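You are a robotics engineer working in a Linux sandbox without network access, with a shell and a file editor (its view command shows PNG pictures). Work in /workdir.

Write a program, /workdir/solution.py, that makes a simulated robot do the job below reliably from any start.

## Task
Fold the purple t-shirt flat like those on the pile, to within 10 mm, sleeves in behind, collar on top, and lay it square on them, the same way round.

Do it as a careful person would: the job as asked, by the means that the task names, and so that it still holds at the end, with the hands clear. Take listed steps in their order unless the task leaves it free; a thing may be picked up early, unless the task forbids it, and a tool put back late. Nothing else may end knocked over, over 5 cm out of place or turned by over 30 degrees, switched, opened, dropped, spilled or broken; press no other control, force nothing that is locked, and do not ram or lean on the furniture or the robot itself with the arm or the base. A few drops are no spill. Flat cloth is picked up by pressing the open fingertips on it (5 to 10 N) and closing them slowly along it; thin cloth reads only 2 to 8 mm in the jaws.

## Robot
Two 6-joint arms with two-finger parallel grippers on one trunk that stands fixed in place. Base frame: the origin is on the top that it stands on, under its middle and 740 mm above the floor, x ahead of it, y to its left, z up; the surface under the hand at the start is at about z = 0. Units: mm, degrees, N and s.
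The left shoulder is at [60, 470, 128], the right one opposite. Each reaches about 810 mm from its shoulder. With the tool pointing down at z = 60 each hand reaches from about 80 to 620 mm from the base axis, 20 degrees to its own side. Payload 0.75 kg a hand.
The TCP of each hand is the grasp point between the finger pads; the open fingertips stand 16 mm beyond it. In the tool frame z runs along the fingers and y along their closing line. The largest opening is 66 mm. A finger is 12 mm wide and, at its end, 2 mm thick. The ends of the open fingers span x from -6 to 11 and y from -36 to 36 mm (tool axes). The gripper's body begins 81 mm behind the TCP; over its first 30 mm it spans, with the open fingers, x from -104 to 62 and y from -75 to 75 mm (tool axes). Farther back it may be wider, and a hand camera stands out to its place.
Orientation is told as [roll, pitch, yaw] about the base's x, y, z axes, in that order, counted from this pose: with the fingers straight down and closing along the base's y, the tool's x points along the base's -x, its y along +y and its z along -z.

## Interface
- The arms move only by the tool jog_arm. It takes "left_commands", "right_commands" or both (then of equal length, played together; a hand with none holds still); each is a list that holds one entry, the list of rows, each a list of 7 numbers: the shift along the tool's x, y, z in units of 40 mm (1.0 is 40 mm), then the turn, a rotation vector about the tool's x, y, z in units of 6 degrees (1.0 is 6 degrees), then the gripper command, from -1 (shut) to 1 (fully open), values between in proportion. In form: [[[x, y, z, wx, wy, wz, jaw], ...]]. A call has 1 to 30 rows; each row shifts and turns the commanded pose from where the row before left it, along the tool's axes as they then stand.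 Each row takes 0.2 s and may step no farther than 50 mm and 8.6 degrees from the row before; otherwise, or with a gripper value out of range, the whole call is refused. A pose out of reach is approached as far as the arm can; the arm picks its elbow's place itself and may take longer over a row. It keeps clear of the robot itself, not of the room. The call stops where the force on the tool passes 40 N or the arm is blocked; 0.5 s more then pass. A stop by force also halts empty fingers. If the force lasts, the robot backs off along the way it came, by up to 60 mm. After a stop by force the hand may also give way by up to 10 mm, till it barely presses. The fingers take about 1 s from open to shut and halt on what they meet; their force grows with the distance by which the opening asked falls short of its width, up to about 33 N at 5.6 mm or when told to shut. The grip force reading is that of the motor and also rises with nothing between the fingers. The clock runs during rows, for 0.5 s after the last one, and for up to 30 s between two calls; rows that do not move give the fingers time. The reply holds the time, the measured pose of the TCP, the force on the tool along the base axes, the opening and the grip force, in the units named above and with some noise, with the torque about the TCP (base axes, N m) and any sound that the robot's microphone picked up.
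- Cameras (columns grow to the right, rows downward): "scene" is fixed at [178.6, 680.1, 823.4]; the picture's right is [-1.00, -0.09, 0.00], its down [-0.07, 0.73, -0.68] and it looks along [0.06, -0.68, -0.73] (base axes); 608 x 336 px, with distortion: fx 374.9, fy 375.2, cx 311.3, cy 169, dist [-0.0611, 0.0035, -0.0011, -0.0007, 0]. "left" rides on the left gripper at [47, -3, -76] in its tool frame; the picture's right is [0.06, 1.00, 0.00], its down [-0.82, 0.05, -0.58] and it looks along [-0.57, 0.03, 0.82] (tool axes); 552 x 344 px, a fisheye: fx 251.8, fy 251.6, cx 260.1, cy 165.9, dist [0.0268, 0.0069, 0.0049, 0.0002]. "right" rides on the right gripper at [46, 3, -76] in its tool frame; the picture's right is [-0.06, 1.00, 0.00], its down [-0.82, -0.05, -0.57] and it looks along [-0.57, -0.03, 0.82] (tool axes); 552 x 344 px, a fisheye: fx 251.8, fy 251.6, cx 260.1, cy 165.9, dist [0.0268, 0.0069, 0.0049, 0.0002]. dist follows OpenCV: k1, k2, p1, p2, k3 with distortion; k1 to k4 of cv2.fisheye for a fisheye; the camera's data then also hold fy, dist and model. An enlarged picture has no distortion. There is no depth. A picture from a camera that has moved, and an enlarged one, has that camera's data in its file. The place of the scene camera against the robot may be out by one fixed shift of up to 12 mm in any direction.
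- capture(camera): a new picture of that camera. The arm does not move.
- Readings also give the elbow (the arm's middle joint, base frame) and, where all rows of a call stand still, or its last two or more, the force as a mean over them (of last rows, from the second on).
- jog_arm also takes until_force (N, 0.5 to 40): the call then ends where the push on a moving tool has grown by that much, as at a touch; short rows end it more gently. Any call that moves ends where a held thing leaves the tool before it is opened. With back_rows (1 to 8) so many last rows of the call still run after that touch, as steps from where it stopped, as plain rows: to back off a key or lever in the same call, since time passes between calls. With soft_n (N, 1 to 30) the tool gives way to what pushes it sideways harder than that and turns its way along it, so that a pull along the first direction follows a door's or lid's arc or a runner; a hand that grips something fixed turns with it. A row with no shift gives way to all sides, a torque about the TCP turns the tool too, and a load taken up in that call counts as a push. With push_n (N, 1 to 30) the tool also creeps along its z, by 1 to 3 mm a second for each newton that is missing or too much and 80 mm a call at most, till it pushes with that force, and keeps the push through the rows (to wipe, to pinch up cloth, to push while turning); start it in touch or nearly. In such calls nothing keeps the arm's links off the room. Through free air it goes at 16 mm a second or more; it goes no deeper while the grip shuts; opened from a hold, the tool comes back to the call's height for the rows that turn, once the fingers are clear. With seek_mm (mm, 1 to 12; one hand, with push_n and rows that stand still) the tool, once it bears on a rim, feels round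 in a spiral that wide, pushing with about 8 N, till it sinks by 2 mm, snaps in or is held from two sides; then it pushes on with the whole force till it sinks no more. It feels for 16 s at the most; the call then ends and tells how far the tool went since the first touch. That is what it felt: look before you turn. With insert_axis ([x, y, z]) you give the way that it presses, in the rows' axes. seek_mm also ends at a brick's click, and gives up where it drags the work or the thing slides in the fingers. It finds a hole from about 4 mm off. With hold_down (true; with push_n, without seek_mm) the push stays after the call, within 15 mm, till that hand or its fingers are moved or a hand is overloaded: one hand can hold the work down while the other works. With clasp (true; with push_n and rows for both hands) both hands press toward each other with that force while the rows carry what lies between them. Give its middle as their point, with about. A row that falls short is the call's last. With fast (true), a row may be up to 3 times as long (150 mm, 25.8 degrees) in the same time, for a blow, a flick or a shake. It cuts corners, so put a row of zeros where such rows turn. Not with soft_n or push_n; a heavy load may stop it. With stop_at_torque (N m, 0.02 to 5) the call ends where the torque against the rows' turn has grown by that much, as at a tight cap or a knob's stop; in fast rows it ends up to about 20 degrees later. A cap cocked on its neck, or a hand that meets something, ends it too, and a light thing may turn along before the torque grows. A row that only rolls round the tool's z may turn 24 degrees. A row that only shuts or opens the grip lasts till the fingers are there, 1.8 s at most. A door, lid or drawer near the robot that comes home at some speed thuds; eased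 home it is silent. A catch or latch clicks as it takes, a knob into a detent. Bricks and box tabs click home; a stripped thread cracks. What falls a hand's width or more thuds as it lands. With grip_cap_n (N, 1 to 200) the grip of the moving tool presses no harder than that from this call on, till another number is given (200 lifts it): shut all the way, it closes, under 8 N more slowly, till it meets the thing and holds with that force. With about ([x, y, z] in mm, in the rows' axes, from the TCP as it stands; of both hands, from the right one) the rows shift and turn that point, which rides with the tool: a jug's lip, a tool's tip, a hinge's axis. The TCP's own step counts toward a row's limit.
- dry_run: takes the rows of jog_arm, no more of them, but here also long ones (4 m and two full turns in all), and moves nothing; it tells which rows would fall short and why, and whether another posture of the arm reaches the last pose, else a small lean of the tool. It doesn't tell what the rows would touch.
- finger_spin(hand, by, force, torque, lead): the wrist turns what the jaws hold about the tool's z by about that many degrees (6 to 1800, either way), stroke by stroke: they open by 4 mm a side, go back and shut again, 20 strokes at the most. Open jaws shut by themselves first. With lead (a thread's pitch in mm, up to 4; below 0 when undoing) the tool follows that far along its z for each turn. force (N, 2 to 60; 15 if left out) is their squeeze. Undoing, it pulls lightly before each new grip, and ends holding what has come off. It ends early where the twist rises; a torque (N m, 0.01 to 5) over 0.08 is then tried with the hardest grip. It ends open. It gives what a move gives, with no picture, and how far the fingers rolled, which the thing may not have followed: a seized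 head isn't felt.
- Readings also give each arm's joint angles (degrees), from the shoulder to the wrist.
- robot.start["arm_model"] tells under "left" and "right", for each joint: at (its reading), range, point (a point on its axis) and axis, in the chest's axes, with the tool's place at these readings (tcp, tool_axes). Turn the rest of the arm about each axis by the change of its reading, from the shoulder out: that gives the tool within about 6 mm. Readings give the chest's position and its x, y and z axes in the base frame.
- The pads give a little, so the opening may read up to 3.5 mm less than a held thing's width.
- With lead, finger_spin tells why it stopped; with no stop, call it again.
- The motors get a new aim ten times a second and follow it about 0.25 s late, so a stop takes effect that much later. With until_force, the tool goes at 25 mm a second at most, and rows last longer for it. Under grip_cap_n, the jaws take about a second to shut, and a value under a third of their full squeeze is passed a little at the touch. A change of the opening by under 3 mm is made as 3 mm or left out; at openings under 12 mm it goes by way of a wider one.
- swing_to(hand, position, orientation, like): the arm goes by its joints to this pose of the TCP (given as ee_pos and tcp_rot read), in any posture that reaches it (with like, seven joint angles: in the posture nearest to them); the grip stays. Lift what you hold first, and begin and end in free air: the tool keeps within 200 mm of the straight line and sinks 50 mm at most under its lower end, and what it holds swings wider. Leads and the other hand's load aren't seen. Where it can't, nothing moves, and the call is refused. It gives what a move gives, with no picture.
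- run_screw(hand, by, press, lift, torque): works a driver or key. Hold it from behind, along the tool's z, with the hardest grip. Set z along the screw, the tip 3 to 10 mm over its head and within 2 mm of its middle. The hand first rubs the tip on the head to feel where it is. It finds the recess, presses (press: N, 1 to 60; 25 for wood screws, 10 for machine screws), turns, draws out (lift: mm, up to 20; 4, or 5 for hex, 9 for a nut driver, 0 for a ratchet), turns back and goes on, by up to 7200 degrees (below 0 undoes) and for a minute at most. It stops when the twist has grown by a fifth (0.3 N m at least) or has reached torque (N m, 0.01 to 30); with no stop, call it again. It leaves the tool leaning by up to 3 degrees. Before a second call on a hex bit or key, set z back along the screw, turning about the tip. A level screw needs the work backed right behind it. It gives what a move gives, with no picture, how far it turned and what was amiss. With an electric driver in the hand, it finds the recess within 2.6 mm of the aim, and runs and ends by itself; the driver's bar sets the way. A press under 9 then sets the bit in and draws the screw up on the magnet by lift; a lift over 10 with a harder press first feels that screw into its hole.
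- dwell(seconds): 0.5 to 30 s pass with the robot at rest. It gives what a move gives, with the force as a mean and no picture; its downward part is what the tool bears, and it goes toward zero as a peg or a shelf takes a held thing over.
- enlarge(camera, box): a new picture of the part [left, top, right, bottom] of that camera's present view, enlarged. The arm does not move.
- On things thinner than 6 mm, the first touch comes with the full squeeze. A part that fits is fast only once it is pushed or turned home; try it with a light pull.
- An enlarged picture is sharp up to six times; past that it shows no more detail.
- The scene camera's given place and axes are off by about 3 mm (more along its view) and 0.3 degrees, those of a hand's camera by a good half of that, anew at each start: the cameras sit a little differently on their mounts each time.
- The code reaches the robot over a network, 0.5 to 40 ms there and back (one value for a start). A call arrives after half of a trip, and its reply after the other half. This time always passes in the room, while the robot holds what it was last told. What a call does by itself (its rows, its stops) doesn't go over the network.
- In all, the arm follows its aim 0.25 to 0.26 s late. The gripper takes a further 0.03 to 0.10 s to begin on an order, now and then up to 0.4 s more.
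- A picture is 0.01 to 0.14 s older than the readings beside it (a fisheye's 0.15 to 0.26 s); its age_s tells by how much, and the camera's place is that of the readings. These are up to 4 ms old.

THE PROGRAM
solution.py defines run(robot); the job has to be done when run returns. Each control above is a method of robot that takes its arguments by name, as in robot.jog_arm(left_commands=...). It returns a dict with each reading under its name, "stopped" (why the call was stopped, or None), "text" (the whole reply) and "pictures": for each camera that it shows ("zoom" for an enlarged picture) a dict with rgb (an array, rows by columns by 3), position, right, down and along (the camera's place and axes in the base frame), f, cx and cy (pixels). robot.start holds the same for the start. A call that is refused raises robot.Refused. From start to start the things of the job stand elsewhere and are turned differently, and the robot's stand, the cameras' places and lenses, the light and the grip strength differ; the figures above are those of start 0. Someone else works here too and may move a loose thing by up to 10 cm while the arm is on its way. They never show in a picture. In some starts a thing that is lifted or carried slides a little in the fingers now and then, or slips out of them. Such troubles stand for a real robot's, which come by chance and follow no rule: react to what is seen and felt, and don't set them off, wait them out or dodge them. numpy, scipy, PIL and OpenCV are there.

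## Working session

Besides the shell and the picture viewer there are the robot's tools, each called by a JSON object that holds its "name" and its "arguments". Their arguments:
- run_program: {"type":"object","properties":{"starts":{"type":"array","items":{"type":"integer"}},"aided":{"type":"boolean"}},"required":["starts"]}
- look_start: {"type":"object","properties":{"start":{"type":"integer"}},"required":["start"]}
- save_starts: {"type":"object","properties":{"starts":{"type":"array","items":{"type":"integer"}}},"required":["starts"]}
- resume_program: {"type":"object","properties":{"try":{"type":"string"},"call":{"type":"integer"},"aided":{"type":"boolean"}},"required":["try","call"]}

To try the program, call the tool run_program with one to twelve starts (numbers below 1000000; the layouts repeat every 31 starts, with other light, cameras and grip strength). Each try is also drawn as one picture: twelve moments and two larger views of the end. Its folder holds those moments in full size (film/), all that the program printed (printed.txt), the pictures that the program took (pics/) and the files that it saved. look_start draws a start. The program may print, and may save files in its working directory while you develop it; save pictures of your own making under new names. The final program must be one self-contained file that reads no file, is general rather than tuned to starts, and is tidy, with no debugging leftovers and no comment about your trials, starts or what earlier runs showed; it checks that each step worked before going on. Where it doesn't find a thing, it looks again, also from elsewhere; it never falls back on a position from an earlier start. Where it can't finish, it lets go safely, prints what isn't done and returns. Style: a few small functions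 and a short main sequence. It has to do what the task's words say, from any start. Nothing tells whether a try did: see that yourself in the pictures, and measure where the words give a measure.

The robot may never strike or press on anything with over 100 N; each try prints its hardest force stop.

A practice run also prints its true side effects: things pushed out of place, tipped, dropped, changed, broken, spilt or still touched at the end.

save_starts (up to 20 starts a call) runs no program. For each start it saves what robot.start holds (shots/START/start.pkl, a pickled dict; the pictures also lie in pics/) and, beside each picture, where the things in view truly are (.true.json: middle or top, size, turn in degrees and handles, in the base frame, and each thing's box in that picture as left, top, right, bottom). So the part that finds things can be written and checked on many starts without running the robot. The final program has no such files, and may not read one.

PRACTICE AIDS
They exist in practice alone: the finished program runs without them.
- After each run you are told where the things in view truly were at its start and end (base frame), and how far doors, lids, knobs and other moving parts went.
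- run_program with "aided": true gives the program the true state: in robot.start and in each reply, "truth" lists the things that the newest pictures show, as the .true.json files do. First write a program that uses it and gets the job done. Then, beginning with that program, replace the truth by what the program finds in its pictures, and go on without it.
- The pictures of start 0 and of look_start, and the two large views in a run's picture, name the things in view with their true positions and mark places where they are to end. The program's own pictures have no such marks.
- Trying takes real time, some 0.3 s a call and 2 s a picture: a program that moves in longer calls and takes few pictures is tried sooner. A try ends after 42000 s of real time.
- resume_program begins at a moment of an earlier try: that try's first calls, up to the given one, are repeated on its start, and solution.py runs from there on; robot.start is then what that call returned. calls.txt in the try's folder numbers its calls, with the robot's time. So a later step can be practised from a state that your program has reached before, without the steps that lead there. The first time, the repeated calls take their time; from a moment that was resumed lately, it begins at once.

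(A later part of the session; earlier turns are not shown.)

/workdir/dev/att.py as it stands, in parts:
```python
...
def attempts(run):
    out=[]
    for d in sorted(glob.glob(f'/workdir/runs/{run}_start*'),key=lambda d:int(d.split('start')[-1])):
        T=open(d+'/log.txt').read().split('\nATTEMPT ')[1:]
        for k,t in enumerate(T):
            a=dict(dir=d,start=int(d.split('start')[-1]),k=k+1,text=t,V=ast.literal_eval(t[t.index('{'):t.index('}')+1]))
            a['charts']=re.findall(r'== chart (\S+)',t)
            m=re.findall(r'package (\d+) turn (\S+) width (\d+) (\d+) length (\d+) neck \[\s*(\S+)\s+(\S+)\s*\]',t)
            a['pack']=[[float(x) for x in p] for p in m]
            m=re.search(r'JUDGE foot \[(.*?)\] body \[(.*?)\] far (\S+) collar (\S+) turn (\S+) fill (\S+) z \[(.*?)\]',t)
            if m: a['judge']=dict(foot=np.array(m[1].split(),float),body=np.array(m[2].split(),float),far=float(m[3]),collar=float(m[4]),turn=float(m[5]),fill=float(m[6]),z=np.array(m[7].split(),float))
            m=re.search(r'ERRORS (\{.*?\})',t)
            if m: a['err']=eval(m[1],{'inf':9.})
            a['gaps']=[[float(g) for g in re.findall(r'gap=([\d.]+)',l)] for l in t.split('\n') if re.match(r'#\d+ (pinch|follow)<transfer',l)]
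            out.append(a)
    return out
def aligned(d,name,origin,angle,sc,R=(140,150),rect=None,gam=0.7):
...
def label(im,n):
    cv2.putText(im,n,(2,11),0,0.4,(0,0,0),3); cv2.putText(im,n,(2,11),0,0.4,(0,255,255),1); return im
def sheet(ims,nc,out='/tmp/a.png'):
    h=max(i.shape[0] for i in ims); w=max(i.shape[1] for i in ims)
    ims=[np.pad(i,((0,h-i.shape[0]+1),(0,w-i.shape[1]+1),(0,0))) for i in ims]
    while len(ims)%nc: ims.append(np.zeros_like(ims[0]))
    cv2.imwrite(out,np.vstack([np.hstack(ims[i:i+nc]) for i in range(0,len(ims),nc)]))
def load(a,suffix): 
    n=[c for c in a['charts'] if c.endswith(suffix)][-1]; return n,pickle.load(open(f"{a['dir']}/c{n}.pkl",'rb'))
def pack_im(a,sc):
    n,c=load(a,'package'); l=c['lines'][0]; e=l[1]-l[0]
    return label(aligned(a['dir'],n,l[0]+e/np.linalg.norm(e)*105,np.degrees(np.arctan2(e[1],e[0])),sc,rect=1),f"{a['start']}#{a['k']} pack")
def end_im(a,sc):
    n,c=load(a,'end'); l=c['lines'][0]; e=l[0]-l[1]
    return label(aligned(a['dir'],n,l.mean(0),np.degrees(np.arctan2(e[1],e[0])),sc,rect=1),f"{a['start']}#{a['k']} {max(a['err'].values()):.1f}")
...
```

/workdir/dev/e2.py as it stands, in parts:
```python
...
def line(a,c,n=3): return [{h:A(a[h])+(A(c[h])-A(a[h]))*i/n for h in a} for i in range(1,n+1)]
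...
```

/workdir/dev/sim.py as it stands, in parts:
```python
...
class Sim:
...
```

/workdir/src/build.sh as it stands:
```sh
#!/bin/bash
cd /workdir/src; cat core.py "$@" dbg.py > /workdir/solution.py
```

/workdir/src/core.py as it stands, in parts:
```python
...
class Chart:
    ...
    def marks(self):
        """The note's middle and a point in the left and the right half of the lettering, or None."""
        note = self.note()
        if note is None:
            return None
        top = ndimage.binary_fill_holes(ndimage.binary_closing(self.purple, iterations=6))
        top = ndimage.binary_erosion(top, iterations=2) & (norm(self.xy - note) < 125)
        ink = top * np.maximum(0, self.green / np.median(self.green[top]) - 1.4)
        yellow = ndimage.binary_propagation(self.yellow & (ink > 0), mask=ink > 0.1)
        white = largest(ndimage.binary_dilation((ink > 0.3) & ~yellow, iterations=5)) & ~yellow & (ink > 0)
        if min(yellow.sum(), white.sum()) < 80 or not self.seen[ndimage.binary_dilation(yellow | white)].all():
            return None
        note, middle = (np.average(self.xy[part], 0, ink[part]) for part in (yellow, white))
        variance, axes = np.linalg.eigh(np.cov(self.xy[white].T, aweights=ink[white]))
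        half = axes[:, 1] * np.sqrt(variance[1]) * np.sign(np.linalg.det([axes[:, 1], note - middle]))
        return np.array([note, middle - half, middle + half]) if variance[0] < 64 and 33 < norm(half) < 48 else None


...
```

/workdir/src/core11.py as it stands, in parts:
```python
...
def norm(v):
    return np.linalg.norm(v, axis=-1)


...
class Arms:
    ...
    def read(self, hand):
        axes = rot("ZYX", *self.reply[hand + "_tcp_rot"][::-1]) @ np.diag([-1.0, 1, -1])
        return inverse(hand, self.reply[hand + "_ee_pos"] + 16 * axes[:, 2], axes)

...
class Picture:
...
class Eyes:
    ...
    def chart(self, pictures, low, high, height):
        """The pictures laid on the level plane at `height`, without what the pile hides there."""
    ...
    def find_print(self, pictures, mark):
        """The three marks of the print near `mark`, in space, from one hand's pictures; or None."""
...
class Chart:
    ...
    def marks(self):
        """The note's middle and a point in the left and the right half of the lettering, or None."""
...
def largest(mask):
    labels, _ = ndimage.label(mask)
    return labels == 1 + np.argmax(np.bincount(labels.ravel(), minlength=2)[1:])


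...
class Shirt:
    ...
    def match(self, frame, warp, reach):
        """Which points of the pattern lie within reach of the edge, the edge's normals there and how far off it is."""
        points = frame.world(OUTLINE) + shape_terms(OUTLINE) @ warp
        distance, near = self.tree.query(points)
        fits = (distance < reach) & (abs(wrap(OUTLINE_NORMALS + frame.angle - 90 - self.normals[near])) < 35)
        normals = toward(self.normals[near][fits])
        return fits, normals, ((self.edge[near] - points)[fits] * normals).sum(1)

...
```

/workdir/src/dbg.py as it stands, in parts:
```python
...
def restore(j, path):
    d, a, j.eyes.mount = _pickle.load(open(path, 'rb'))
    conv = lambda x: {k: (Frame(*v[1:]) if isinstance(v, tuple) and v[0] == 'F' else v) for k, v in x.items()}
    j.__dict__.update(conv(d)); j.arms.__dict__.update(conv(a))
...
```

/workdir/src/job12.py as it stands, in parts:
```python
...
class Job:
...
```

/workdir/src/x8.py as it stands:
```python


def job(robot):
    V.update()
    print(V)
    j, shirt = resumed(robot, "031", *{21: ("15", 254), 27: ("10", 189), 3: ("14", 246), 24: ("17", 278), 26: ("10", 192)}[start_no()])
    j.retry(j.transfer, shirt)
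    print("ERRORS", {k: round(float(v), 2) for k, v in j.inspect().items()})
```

```bash
cd /workdir/dev; cat > last.py <<'E'
from att import *; from pk import pic
d=sorted(glob.glob('/workdir/runs/*_start*'))[-1]; t=open(d+'/log.txt').read()
for l in t.split('\n'):
    if re.match(r'package|disagr|lag|   out|JUDGE|ERRORS|TROUBLE|.*Error|#\d+ (pinch|follow)',l): print(l[:190].replace('array',''))
a=dict(dir=d,start=d[14:17],k=d.split('start')[-1],charts=re.findall(r'== chart (\S+)',t)); m=re.search(r'ERRORS (\{.*?\})',t); a['err']=eval(m[1],{'inf':9.}) if m else {}
ims=[pack_im(a,1)]
n,c=load(a,'endr'); l=c['lines'][0]; e=l[0]-l[1]; im=aligned(d,n,l[1],np.degrees(np.arctan2(e[1],e[0])),2,(70,75)); cv2.polylines(im,[np.array([[140,30],[140,150],[260,150]])],False,(0,200,0)); ims.append(im)
if m: ims.append(end_im(a,1))
for tag,cam,n in re.findall(r'snap (pinch) (\w+) (\d+)',t)[-2:]:
    try: ims.append(cv2.resize((255*(pic(d,int(n))[0][20:320,125:405]/255.)**0.7).astype(np.uint8),None,fx=1,fy=1))
    except Exception as e: print(e)
sheet(ims,5)
E
python last.py; head -3 ../runs/032_start21/calls.txt; tail -2 ../runs/032_start21/calls.txt
```

```text
package 8719 turn 0.5 width 189 189 length 212 neck [  0.5 203.6]
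disagreement [-1.3  5.3] ends [ -95.  -126.2]
lag {'left': ([ 1.8,  0.6, -0.1]), 'right': ([ 2.7, -0.3,  0.1])}
#14 pinch<transfer<retry t=509.5 dt=2.1 real=18 | l p=[339, 249, 10] F=[9, -3, 18] gap=7.8 | r p=[297, 118, 25] F=[2, 0, 8] gap=8.2
   out {'left': ([-0., 10.]), 'right': ([-5., 13.])}
#17 follow<transfer<retry t=514.3 dt=4.8 real=42 | l p=[208, -117, 306] F=[2, -3, 2] gap=4.8 | r p=[218, -267, 315] F=[2, 4, 2] gap=7.8
#21 follow<transfer<retry t=519.2 dt=4.9 real=65 | l p=[-2, -142, 91] F=[1, -6, -1] gap=4.1 | r p=[-21, -283, 97] F=[3, 2, 0] gap=7.5
JUDGE no print 7720
ERRORS {'front': inf}
15 is not in list
1 3.2 s jog_arm
2 3.2 s capture
3 5.1 s jog_arm
293 550.7 s jog_arm
294 550.7 s capture
```

View /tmp/a.png

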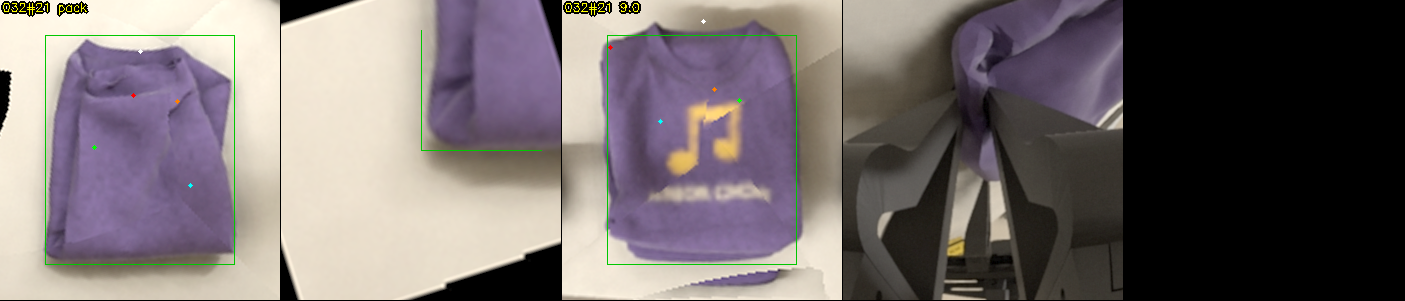

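```bash
cd /workdir/dev; grep -E "off|^touch" ../runs/032_start21/log.txt | cut -c1-330; cat > off2.py <<'E'
"""offline Job for a try"""
import sim,pickle,glob,numpy as np
S=sim.load()
def job(d,call):
    n=int(d.split('start')[-1]); m=sim.Sim(n,S); j=S.Job(m)
    fs=sorted(glob.glob(d+'/s*.state'),key=lambda f:abs(int(f.split('/s')[-1][:-6])-call)); S.restore(j,fs[0]); return j
def pictures(d,chart): return [S.Picture(*p) for p in pickle.load(open(f'{d}/p{chart}.pkl','rb'))]
E
cat > t12.py <<'E'
from att import *; import off2; from off2 import S
ims=[]
for d,ch,call in (('/workdir/runs/032_start21','03',40),('/workdir/runs/031_start21','59',890)):
    j=off2.job(d,call); P=off2.pictures(d,ch); mark=np.append(j.arms.pile.origin,j.arms.pile_top+22)
    print(j.eyes.find_print(P,mark))
    for p in P:
        c=j.eyes.chart([p],mark[:2]-200,mark[:2]+200,mark[2]); m=c.marks(); im=c.rgb[::-1,::-1,::-1].copy(); im[c.yellow[::-1,::-1]]=(0,0,255)
        ims.append(label(im,str(m is not None)))
sheet(ims,8)
E
python t12.py
```

```text
touch 77 {'left': (array([316., 248.]), 342, array([ -17., -138.,   84.,   21.,   37.,  -23.]), array([ -92.,   44.,   49.,  -16.,   71., -123.])), 'right': (array([265., 118.]), 342, array([  -7., -287.,   84.,   21.,   33.,   27.]), array([152., -26., 150., -43.,  69.,  79.]))}
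   off {'left': [-1.0, 3.0, 2.0], 'right': [-1.0, 1.0, -1.0]}
   off {'left': [8.0, -1.0, -1.0], 'right': [4.0, -1.0, -3.0]}
None
None
```

View /tmp/a.png

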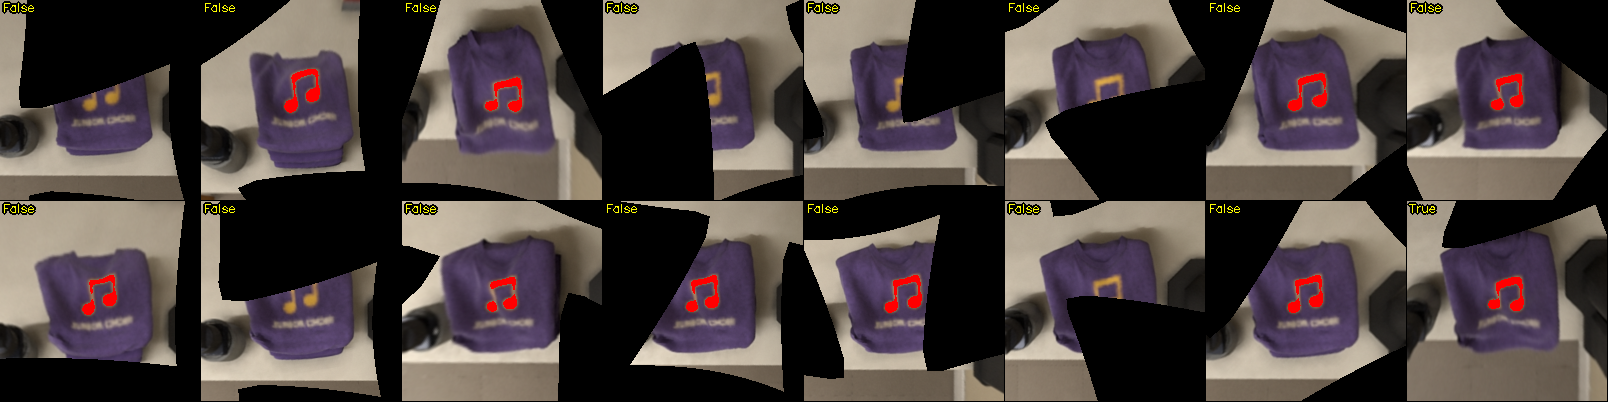

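```bash
cd /workdir/dev; cat > t13.py <<'E'
from att import *; import off2; from off2 import S
from scipy import ndimage; norm=S.norm; largest=S.largest
def marks(self):
        note = self.note()
        if note is None: return 'nonote'
        top = ndimage.binary_fill_holes(ndimage.binary_closing(self.purple, iterations=6))
        top = ndimage.binary_erosion(top, iterations=2) & (norm(self.xy - note) < 125)
        ink = top * np.maximum(0, self.green / np.median(self.green[top]) - 1.4)
        yellow = ndimage.binary_propagation(self.yellow & (ink > 0), mask=ink > 0.1)
        white = largest(ndimage.binary_dilation((ink > 0.3) & ~yellow, iterations=5)) & ~yellow & (ink > 0)
        if min(yellow.sum(), white.sum()) < 80: return f'few{yellow.sum()},{white.sum()}'
        if not self.seen[ndimage.binary_dilation(yellow | white)].all(): return 'cut'
        variance, axes = np.linalg.eigh(np.cov(self.xy[white].T, aweights=ink[white]))
        return '%.0f/%.0f'%tuple(np.sqrt(variance))
T=[('/workdir/runs/032_start21','03',40)]+[(a['dir'],load(a,'_end')[0].split('_')[0],load(a,'_end')[1]['call']) for a in attempts('031') if any(c.endswith('_end') for c in a['charts'])]
for d,ch,call in T:
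    j=off2.job(d,call); P=off2.pictures(d,ch); mark=np.append(j.arms.pile.origin,j.arms.pile_top+22)
    print(d[-8:],ch,*[marks(j.eyes.chart([p],mark[:2]-200,mark[:2]+200,mark[2])) for p in P])
E
python t13.py
```

```text
_start21 03 nonote 4/30 6/32 nonote nonote nonote 4/32 5/32
1_start0 26 4/36 nonote 4/36 4/37 nonote 4/36 4/34 4/38
1_start0 40 4/38 4/25 4/38 nonote 4/38 nonote 4/39 4/40
1_start1 19 4/37 nonote 4/37 nonote nonote 4/37 3/36 4/36
1_start1 53 3/35 4/33 nonote 4/36 nonote nonote 4/37 nonote
1_start1 68 4/36 4/38 nonote 4/36 3/16 4/37 4/39 4/36
1_start2 15 4/40 4/37 4/38 4/41 nonote 4/39 nonote nonote
1_start2 39 3/39 3/41 nonote 4/40 4/40 3/38 3/40 4/39
1_start2 56 4/40 4/36 4/38 4/38 4/38 nonote 4/39 4/40
1_start2 91 4/35 3/18 nonote nonote nonote 4/37 4/37 4/37
1_start3 20 4/12 5/38 nonote nonote nonote 4/39 4/40 nonote
1_start3 41 4/32 nonote 4/37 nonote nonote 4/35 5/36 4/33
1_start3 86 4/35 nonote 4/39 nonote 3/37 nonote 4/17 4/38Traceback (most recent call last):
  File "/workdir/dev/t13.py", line 17, in <module>
    j=off2.job(d,call); P=off2.pictures(d,ch); mark=np.append(j.arms.pile.origin,j.arms.pile_top+22)
  File "/workdir/dev/off2.py", line 5, in job
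    n=int(d.split('start')[-1]); m=sim.Sim(n,S); j=S.Job(m)
                                   ~~~~~~~^^^^^
  File "/workdir/dev/sim.py", line 13, in __init__
    t=max([t for t in s.start['truth'] if 'folded' in t['name']],key=lambda t:t['centre'][2]); s.pile=S.Frame(A(t['centre'][:2]),t['yaw']+90)
ValueError: max() iterable argument is empty
```

```bash
cd /workdir/src; sed -i 's/33 < norm(half) < 48/28 < norm(half) < 48/' core.py; sed -i 's/V.update()/V.update(deep=32, more=2, light=dict(right=(2, -2), left=(1, -3)))/' x8.py; ./build.sh hands.py job12.py x8.py; cd ../dev; sed -i 's/pic(d,int(n))\[0\]/pic(d,int(n)+OFF)[0]/; s/^ims=\[pack_im/OFF=int(open(d+"\/calls.txt").read().split("\\n")[-2].split()[0])-max(int(x) for x in re.findall(r"after call (\\d+)",t))\nims=[pack_im/' last.py; python - <<'E'
import re
s=open('sim.py').read()
s=s.replace("t=max([t for t in s.start['truth'] if 'folded' in t['name']],key=lambda t:t['centre'][2])","t=max([t for t in s.start['truth'] if 'folded' in t['name']] or [dict(centre=[110,-190,52],yaw=-90)],key=lambda t:t['centre'][2])")
open('sim.py','w').write(s)
E
```

```text
(no output)
```

{"name": "resume_program", "arguments": {"try": "031_start21", "call": 254, "aided": true}}

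```text
start 21: the program ran to its end; ended at 551 s after 40 calls; force stops 0; side effects: none; picture: runs/033_start21/film.png
truly, at the start (base frame, mm): purple choir t-shirt middle [146.0, 87.0, 30.0], its own corners (two of the hem, then the upper outer ends) [[109.0, 84.0, 2.0], [95.0, 141.0, 2.0], [92.0, 99.0, 23.0], [177.0, 101.0, 1.0]], the middle of its top edge [151.0, 159.0, 3.0], 21% lying open; music book middle [507.0, -453.0, 24.0], turned -1.0 degrees; music book middle [508.0, -453.0, 8.0], turned -1.0 degrees; folded purple t-shirt middle [75.0, -206.0, 52.0], turned -86.0 degrees; stock box middle [580.0, 450.0, 28.0], turned -95.0 degrees
truly, at the end (base frame, mm): purple choir t-shirt middle [60.0, -203.0, 78.0], its own corners (two of the hem, then the upper outer ends) [[136.0, -138.0, 72.0], [123.0, -215.0, 66.0], [78.0, -159.0, 86.0], [96.0, -245.0, 87.0]], the middle of its top edge [190.0, -185.0, 63.0], 29% lying open; folded purple t-shirt middle [75.0, -206.0, 52.0], turned -86.0 degrees; folded purple t-shirt middle [75.0, -203.0, 31.0], turned -85.0 degrees; folded purple t-shirt middle [82.0, -210.0, 10.0], turned -88.0 degrees; stock box middle [580.0, 450.0, 28.0], turned -95.0 degrees; pencil middle [595.0, 630.0, 3.0], turned -60.0 degrees
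```

```bash
cd /workdir/dev; python last.py
```

```text
package 8720 turn 0.6 width 188 188 length 214 neck [  1.2 203.9]
disagreement [-1.5  4.7] ends [ -94.  -126.1]
lag {'left': ([ 2. ,  1.6, -0.3]), 'right': ([ 3.1, -0.4,  0.1])}
#14 pinch<transfer<retry t=509.3 dt=2.1 real=20 | l p=[333, 252, 11] F=[7, -1, 15] gap=7.5 | r p=[297, 118, 24] F=[2, 1, 8] gap=8.5
   out {'left': ([-2.,  6.]), 'right': ([-5., 13.])}
#17 follow<transfer<retry t=514.1 dt=4.8 real=49 | l p=[208, -118, 305] F=[0, -4, 2] gap=6.5 | r p=[219, -266, 316] F=[2, 4, 1] gap=7.8
#21 follow<transfer<retry t=519.0 dt=4.9 real=67 | l p=[0, -144, 91] F=[0, -5, -1] gap=6.5 | r p=[-19, -282, 100] F=[2, 4, 0] gap=7.5
JUDGE foot [103.5  93.7 113.7] body [ 98.7  93.3 112.4] far 121 collar -5 turn 1.0 fill 0.886 z [28.8 27.7 30.7]
ERRORS {'width': 1.11, 'length': 0.53, 'place': 0.45, 'squareness': 1.04, 'height': 0.83, 'collar': 0.04, 'turn': 0.13}
list index out of range
list index out of range
```

View /tmp/a.png

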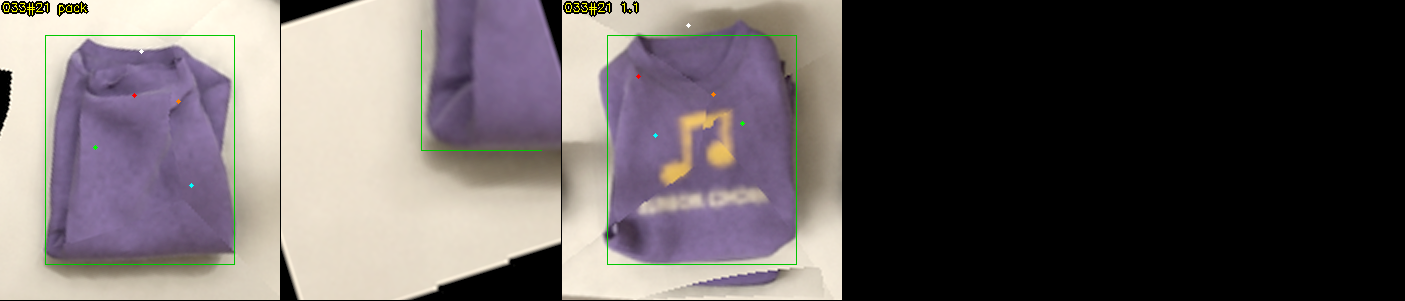

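```bash
cd /workdir/dev; cat > t14.py <<'E'
from att import *
sel=eval(sys.argv[1]); ims=[]; nc=int(sys.argv[2])
for a in attempts('031'):
    if (a['start'],a['k']) not in sel: continue
    ch=[c for c in a['charts']]; 
    idx=[i for i,c in enumerate(ch) if c.endswith('shoulders')]; keep=[]
    for i,c in enumerate(ch):
        if i+1 in idx and not c.endswith(('shoulders','smooth')) or c.endswith('smooth') or c.endswith('shoulders') and not (i+1<len(ch) and ch[i+1].endswith('smooth')): keep.append(c)
    for c in keep:
        im=aligned(a['dir'],c,np.array([310.,170]),180,0.3,(300,290)); l=a['text'].split('== chart '+c)[1].split('\n')[1]
        m=re.search(r'angle (\S+) shear (\S+) area (\d+)',l); label(im,f"{a['start']}#{a['k']} {c[-9:].split('_')[-1][:4]} {m[1]} {m[2]} {int(m[3])//1000} {'UP' if 'True' in l else ''}"); ims.append(im)
    ims.append(np.zeros((5,5,3),np.uint8))
sheet(ims,nc)
E
python t14.py "[(0,1),(0,3),(1,1),(3,2),(11,1),(12,4),(14,1),(21,2),(24,2),(27,2)]" 9
```

```text
(no output)
```

View /tmp/a.png

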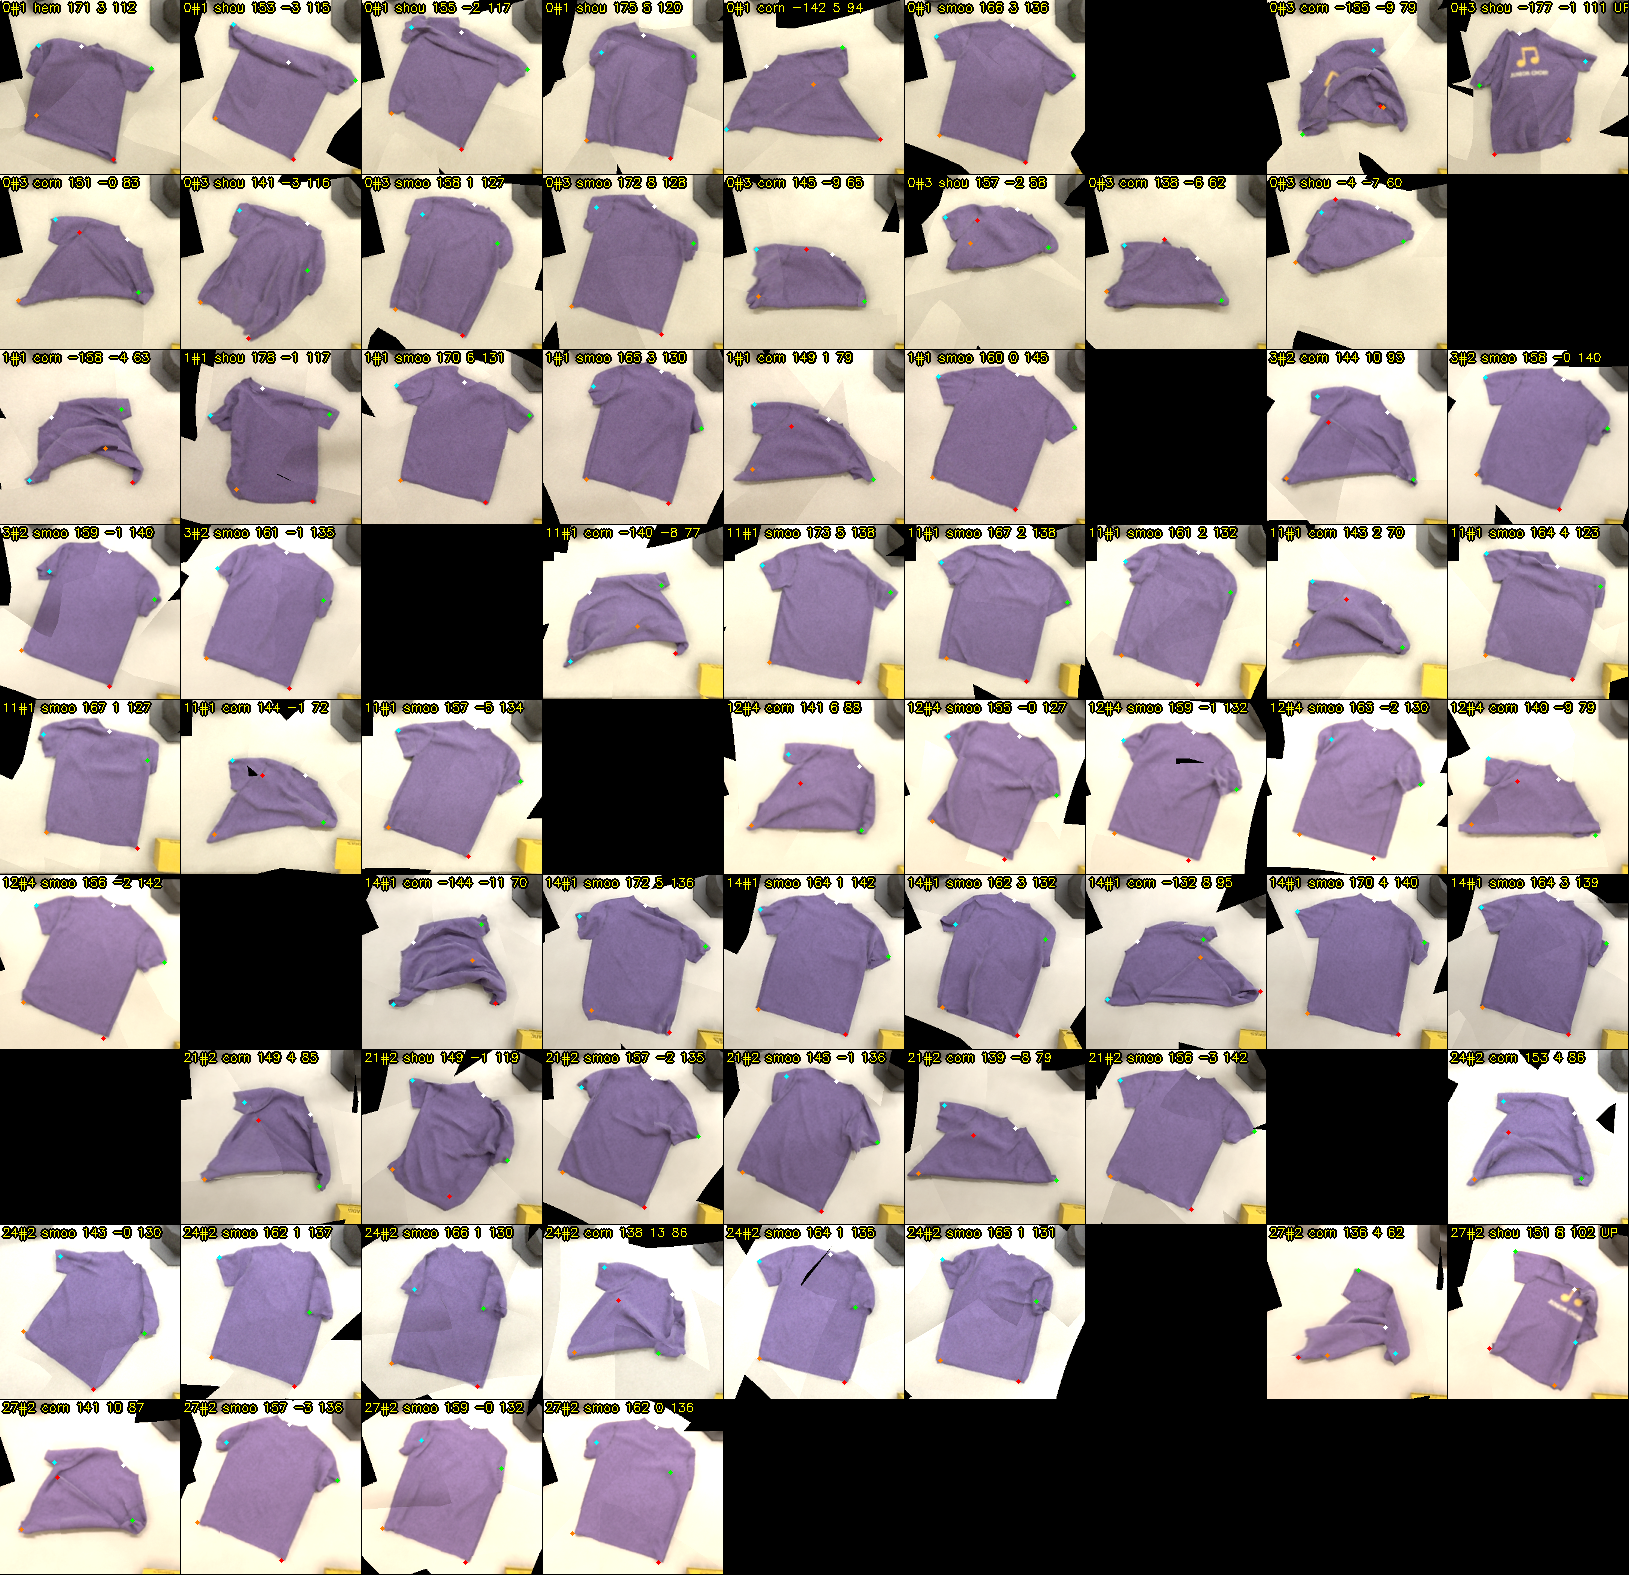

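```bash
cd /workdir/dev; cat > t15.py <<'E'
from att import *
rows=[]
def st(a,c):
    l=a['text'].split('== chart '+c)[1].split('\n')[1]
    m=re.search(r'\[\s*(\S+)\s+(\S+)\s*\] angle (\S+) shear (\S+) area (\S+) neck (\S+) sh (\S+) (\S+) hem (\S+) sides (\S+) (\S+) all (\S+) sleeves (\S+) (\S+) (\w+)',l)
    return dict(zip('x y angle shear area neck sh0 sh1 hem s0 s1 all sl0 sl1'.split(),map(float,m.groups()[:-1])),up=m[15]=='True')
for a in attempts('031'):
    ch=[c for c in a['charts'] if not c.endswith('rope')]; n=0
    for i,c in enumerate(ch):
        if c.endswith('shoulders'):
            j=i+1 if i+1<len(ch) and ch[i+1].endswith('smooth') else i
            rows.append(((165,135,105)[n%3],ch[i-1].split('_')[1],st(a,ch[i-1]),st(a,c),st(a,ch[j]),j+1<len(ch) and ch[j+1].endswith('sleeve'))); n+=1
for u in (165,135,105):
    for prev in ('corners','hem','smooth shoulders heap'):
        R=[r for r in rows if r[0]==u and r[1] in prev]
        if not R: continue
        f=lambda k,i=4:np.array([r[i][k] for r in R])
        body=np.min([f('hem'),f('s0'),f('s1')],0)
        print(u,prev[:6].ljust(7),len(R),'before %.0f area %.0f -> %.0f'%(np.median(f('area',2))/1e3,np.median(f('area',3))/1e3,np.median(f('area'))/1e3),'>137: %.2f >140: %.2f'%((f('area')>137e3).mean(),(f('area')>140e3).mean()),'body %.2f top %.2f'%((body>.7).mean(),(np.min([f('neck'),f('sh0'),f('sh1')],0)>.6).mean()),'sleeves %.2f %.2f'%((f('sl0')>.7).mean(),(f('sl1')>.7).mean()),'askew %.2f shear %.2f'%((abs(f('angle')-160)<14).mean(),(abs(f('shear'))<5).mean()),'taken %.2f'%np.mean([r[5] for r in R]))
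for a in attempts('031'):
    if 'judge' in a and min(a['gaps'][-3])>6.3:
        i=[k for k,c in enumerate(a['charts']) if c.endswith('sleeve')][0]; s=st(a,a['charts'][i-1]); j=a['judge']; p=a['pack'][-1]
        print(f"{a['start']:2d}#{a['k']:<2d} area {s['area']/1e3:.0f} sl {s['sl0']:.2f} {s['sl1']:.2f} shear {s['shear']:.0f} | pack {p[2]:.0f} {p[3]:.0f} dW {j['body'][:2].sum()-p[3]:.0f} fill {j['fill']} max {max(a['err'].values())}")
E
python t15.py
```

```text
165 corner  50 before 79 area 131 -> 136 >137: 0.42 >140: 0.28 body 0.92 top 0.66 sleeves 0.66 0.46 askew 0.76 shear 0.84 taken 0.30
165 hem     7 before 112 area 133 -> 133 >137: 0.29 >140: 0.29 body 1.00 top 0.29 sleeves 0.43 0.86 askew 1.00 shear 1.00 taken 0.29
165 smooth  7 before 120 area 125 -> 127 >137: 0.14 >140: 0.00 body 0.86 top 0.29 sleeves 0.29 0.14 askew 0.86 shear 0.71 taken 0.14
135 corner  11 before 81 area 122 -> 129 >137: 0.09 >140: 0.09 body 0.73 top 0.55 sleeves 0.36 0.09 askew 0.64 shear 1.00 taken 0.18
135 smooth  34 before 134 area 133 -> 138 >137: 0.56 >140: 0.32 body 1.00 top 0.59 sleeves 0.29 0.41 askew 1.00 shear 0.97 taken 0.29
105 corner  3 before 73 area 129 -> 135 >137: 0.00 >140: 0.00 body 0.67 top 0.67 sleeves 1.00 0.00 askew 0.67 shear 0.00 taken 0.67
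105 smooth  27 before 136 area 128 -> 132 >137: 0.11 >140: 0.04 body 0.96 top 0.70 sleeves 0.11 0.07 askew 0.89 shear 0.93 taken 0.30
 0#1  area 137 sl 0.88 1.00 shear 3 | pack 182 182 dW 5 fill 0.914 max 0.85
 0#2  area 140 sl 0.97 1.00 shear -3 | pack 168 168 dW 6 fill 0.895 max 1.92
 1#1  area 146 sl 0.97 0.97 shear 0 | pack 181 183 dW 10 fill 0.908 max 0.88
 1#2  area 144 sl 0.94 0.38 shear -1 | pack 186 186 dW 4 fill 0.932 max 1.67
 1#3  area 143 sl 0.97 0.85 shear -0 | pack 175 181 dW -1 fill 0.917 max 1.02
 2#1  area 138 sl 0.38 0.71 shear 3 | pack 165 167 dW 0 fill 0.939 max 2.8
 2#2  area 133 sl 0.35 0.74 shear 4 | pack 191 192 dW 9 fill 0.858 max 1.81
 2#3  area 138 sl 0.53 0.53 shear -1 | pack 181 184 dW 12 fill 0.924 max 1.01
 2#6  area 135 sl 1.00 0.41 shear 5 | pack 177 189 dW 3 fill 0.911 max 0.91
 3#4  area 141 sl 0.26 0.15 shear 0 | pack 192 192 dW 8 fill 0.937 max 1.31
12#1  area 142 sl 0.85 1.00 shear 2 | pack 164 178 dW -7 fill 0.938 max 2.28
12#2  area 137 sl 0.68 0.82 shear 0 | pack 180 182 dW 16 fill 0.892 max 2.55
12#3  area 136 sl 0.50 0.97 shear -1 | pack 174 182 dW 7 fill 0.916 max 0.88
12#4  area 142 sl 0.85 0.62 shear -2 | pack 184 184 dW 5 fill 0.898 max 1.1
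12#5  area 145 sl 0.97 1.00 shear 1 | pack 176 177 dW 7 fill 0.903 max 1.0
20#1  area 141 sl 0.97 0.47 shear 2 | pack 185 185 dW 21 fill 0.898 max 2.71
20#24 area 134 sl 0.29 0.06 shear 1 | pack 171 175 dW 8 fill 0.894 max 1.38
21#2  area 143 sl 0.94 0.85 shear -3 | pack 177 178 dW 20 fill 0.9 max 1.48
```

```bash
cd /workdir/dev; python - <<'E'
import cv2,json,numpy as np
ims=[]
for n in (5,22,29):
    ims.append(cv2.imread(f'/workdir/shots/{n}/pics/000_scene.png'))
    T=json.load(open(f'/workdir/shots/{n}/pics/000_scene.true.json'))['things']
    print(n,[(t['name'][:8],t['centre'],t.get('yaw')) for t in T])
    import pickle; s=pickle.load(open(f'/workdir/shots/{n}/start.pkl','rb')); print(s['left_ee_pos'],s['right_ee_pos'],s['pictures']['scene']['position'],s['pictures']['scene']['along'])
ims.append(cv2.imread('/workdir/shots/0/pics/000_scene.png'))
cv2.imwrite('/tmp/a.png',np.vstack([np.hstack(ims[:2]),np.hstack(ims[2:])]))
s=pickle.load(open(f'/workdir/shots/5/start.pkl','rb')); print([(j['range']) for j in s['arm_model']['left']['joints']] if 'joints' in s['arm_model']['left'] else s['arm_model']['left'])
E
```

```text
5 [('purple c', [136.0, -62.0, 30.0], None), ('folded p', [136.0, 196.0, 52.0], 102.0), ('folded p', [136.0, 192.0, 31.0], 104.0)]
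[396.3, 471.6, 279.8] [343.2, -359.9, 286.2] [919.3 136.9 718.7] [-0.8491 -0.081  -0.522 ]
22 [('purple c', [130.0, -124.0, 30.0], None)]
[395.8, 469.0, 257.0] [319.2, -422.2, 263.8] [248.1 687.7 870.8] [-0.0759 -0.631  -0.772 ]
29 [('purple c', [136.0, -20.0, 30.0], None), ('folded p', [94.0, 261.0, 52.0], 114.0), ('folded p', [95.0, 266.0, 31.0], 115.0), ('folded p', [87.0, 267.0, 10.0], 113.0)]
[287.8, 12.3, 230.6] [395.1, -468.5, 223.6] [-169.4  420.2  644.9] [ 0.3596 -0.7294 -0.582 ]
{'at': [-0.25, -2.97, 0.0, 83.61, -0.06, 100.4, -0.26], 'range': [[-175.0, 175.0], [-104.0, 70.0], [0.0, 0.0], [2.0, 178.0], [-175.0, 175.0], [-105.0, 126.0], [-175.0, 175.0]], 'point': [[60.0, 470.0, -48.0], [60.0, 470.0, 0.0], [60.0, 470.0, 0.0], [103.9, 470.2, 302.7], [301.2, 471.0, 335.3], [399.9, 471.5, 351.5], [398.0, 471.6, 246.8]], 'axis': [[0.0, 0.0, -1.0], [-0.0043, 1.0, 0.0], [0.0, 0.0, 0.0], [-0.0043, 1.0, 0.0], [-0.9867, -0.0043, -0.1627], [-0.0045, 1.0, 0.001], [0.0181, -0.0009, 0.9998]], 'slides': [False, False, False, False, False, False, False], 'tcp': [396.4, 471.6, 151.8], 'tool_axes': [[-0.9999, -0.0007, 0.0173], [-0.0007, 1.0, 0.0009], [-0.0173, 0.0009, -0.9999]]}
```

View /tmp/a.png

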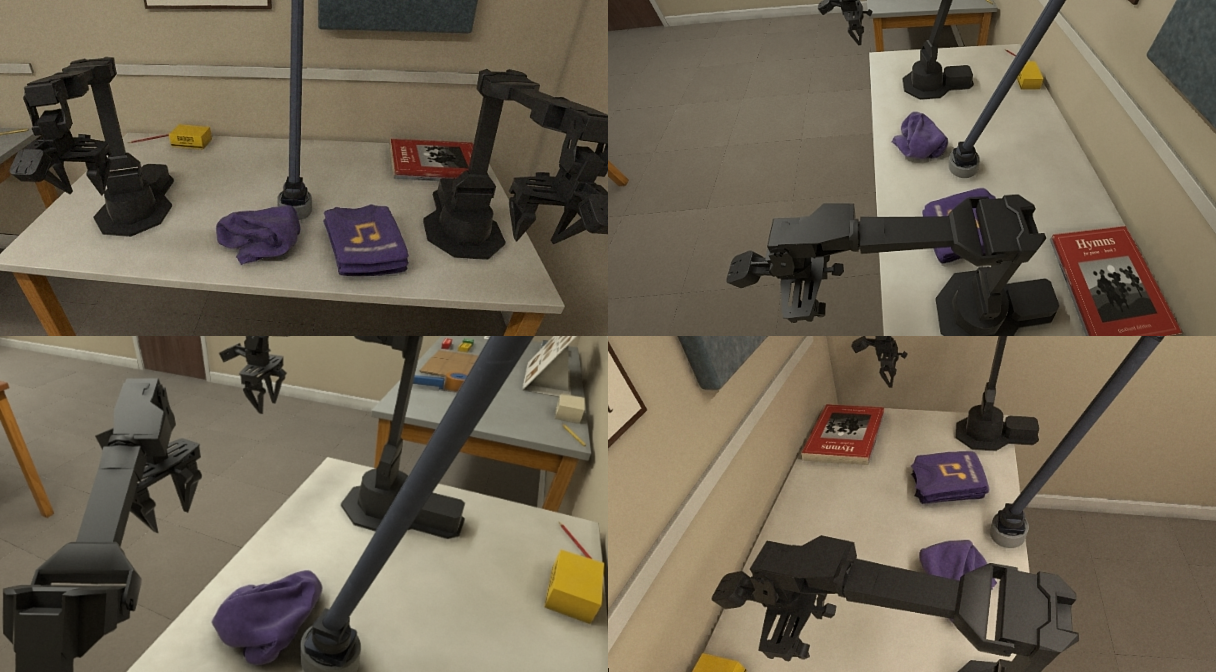

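```bash
cd /workdir/dev; cat > t16.py <<'E'
import cv2,pickle,numpy as np
from att import sheet,label
ims=[]
for n in (5,22,29,36,53,60):
    try: s=pickle.load(open(f'/workdir/shots/{n}/start.pkl','rb'))
    except Exception: continue
    c=s['pictures']['scene']; sc=0.36
    X,Y=np.meshgrid(np.arange(750,-300,-1/sc),np.arange(850,-850,-1/sc),indexing='ij')   # rotated frame
    P=np.stack([120-X,-Y,0*X],-1).reshape(-1,3); R=np.array([c['right'],c['down'],c['along']]); L=(P-c['position'])@R.T
    uv,_=cv2.projectPoints(L,np.zeros(3),np.zeros(3),np.array([[c['f'],0,c['cx']],[0,c['fy'],c['cy']],[0,0,1.]]),np.array(c['dist'],float))
    uv=uv.reshape(*X.shape,2).astype(np.float32); uv[(L[:,2]<100).reshape(X.shape)|(np.hypot(L[:,0],L[:,1])>1.2*L[:,2]).reshape(X.shape)]=-9
    im=cv2.remap(c['rgb'][:,:,::-1].copy(),uv,None,cv2.INTER_LINEAR)
    for x in range(-200,800,100): cv2.line(im,(0,int((750-x)*sc)),(999,int((750-x)*sc)),(0,255,0) if x==0 else (255,200,100),1); cv2.putText(im,str(x),(0,int((750-x)*sc)),0,0.35,(0,0,255))
    for y in range(-800,900,200): cv2.line(im,(int((850-y)*sc),0),(int((850-y)*sc),999),(0,255,0) if y==0 else (255,200,100),1)
    ims.append(label(im,'     '+str(n)))
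sheet(ims,2)
E
python t16.py
```

```text
(no output)
```

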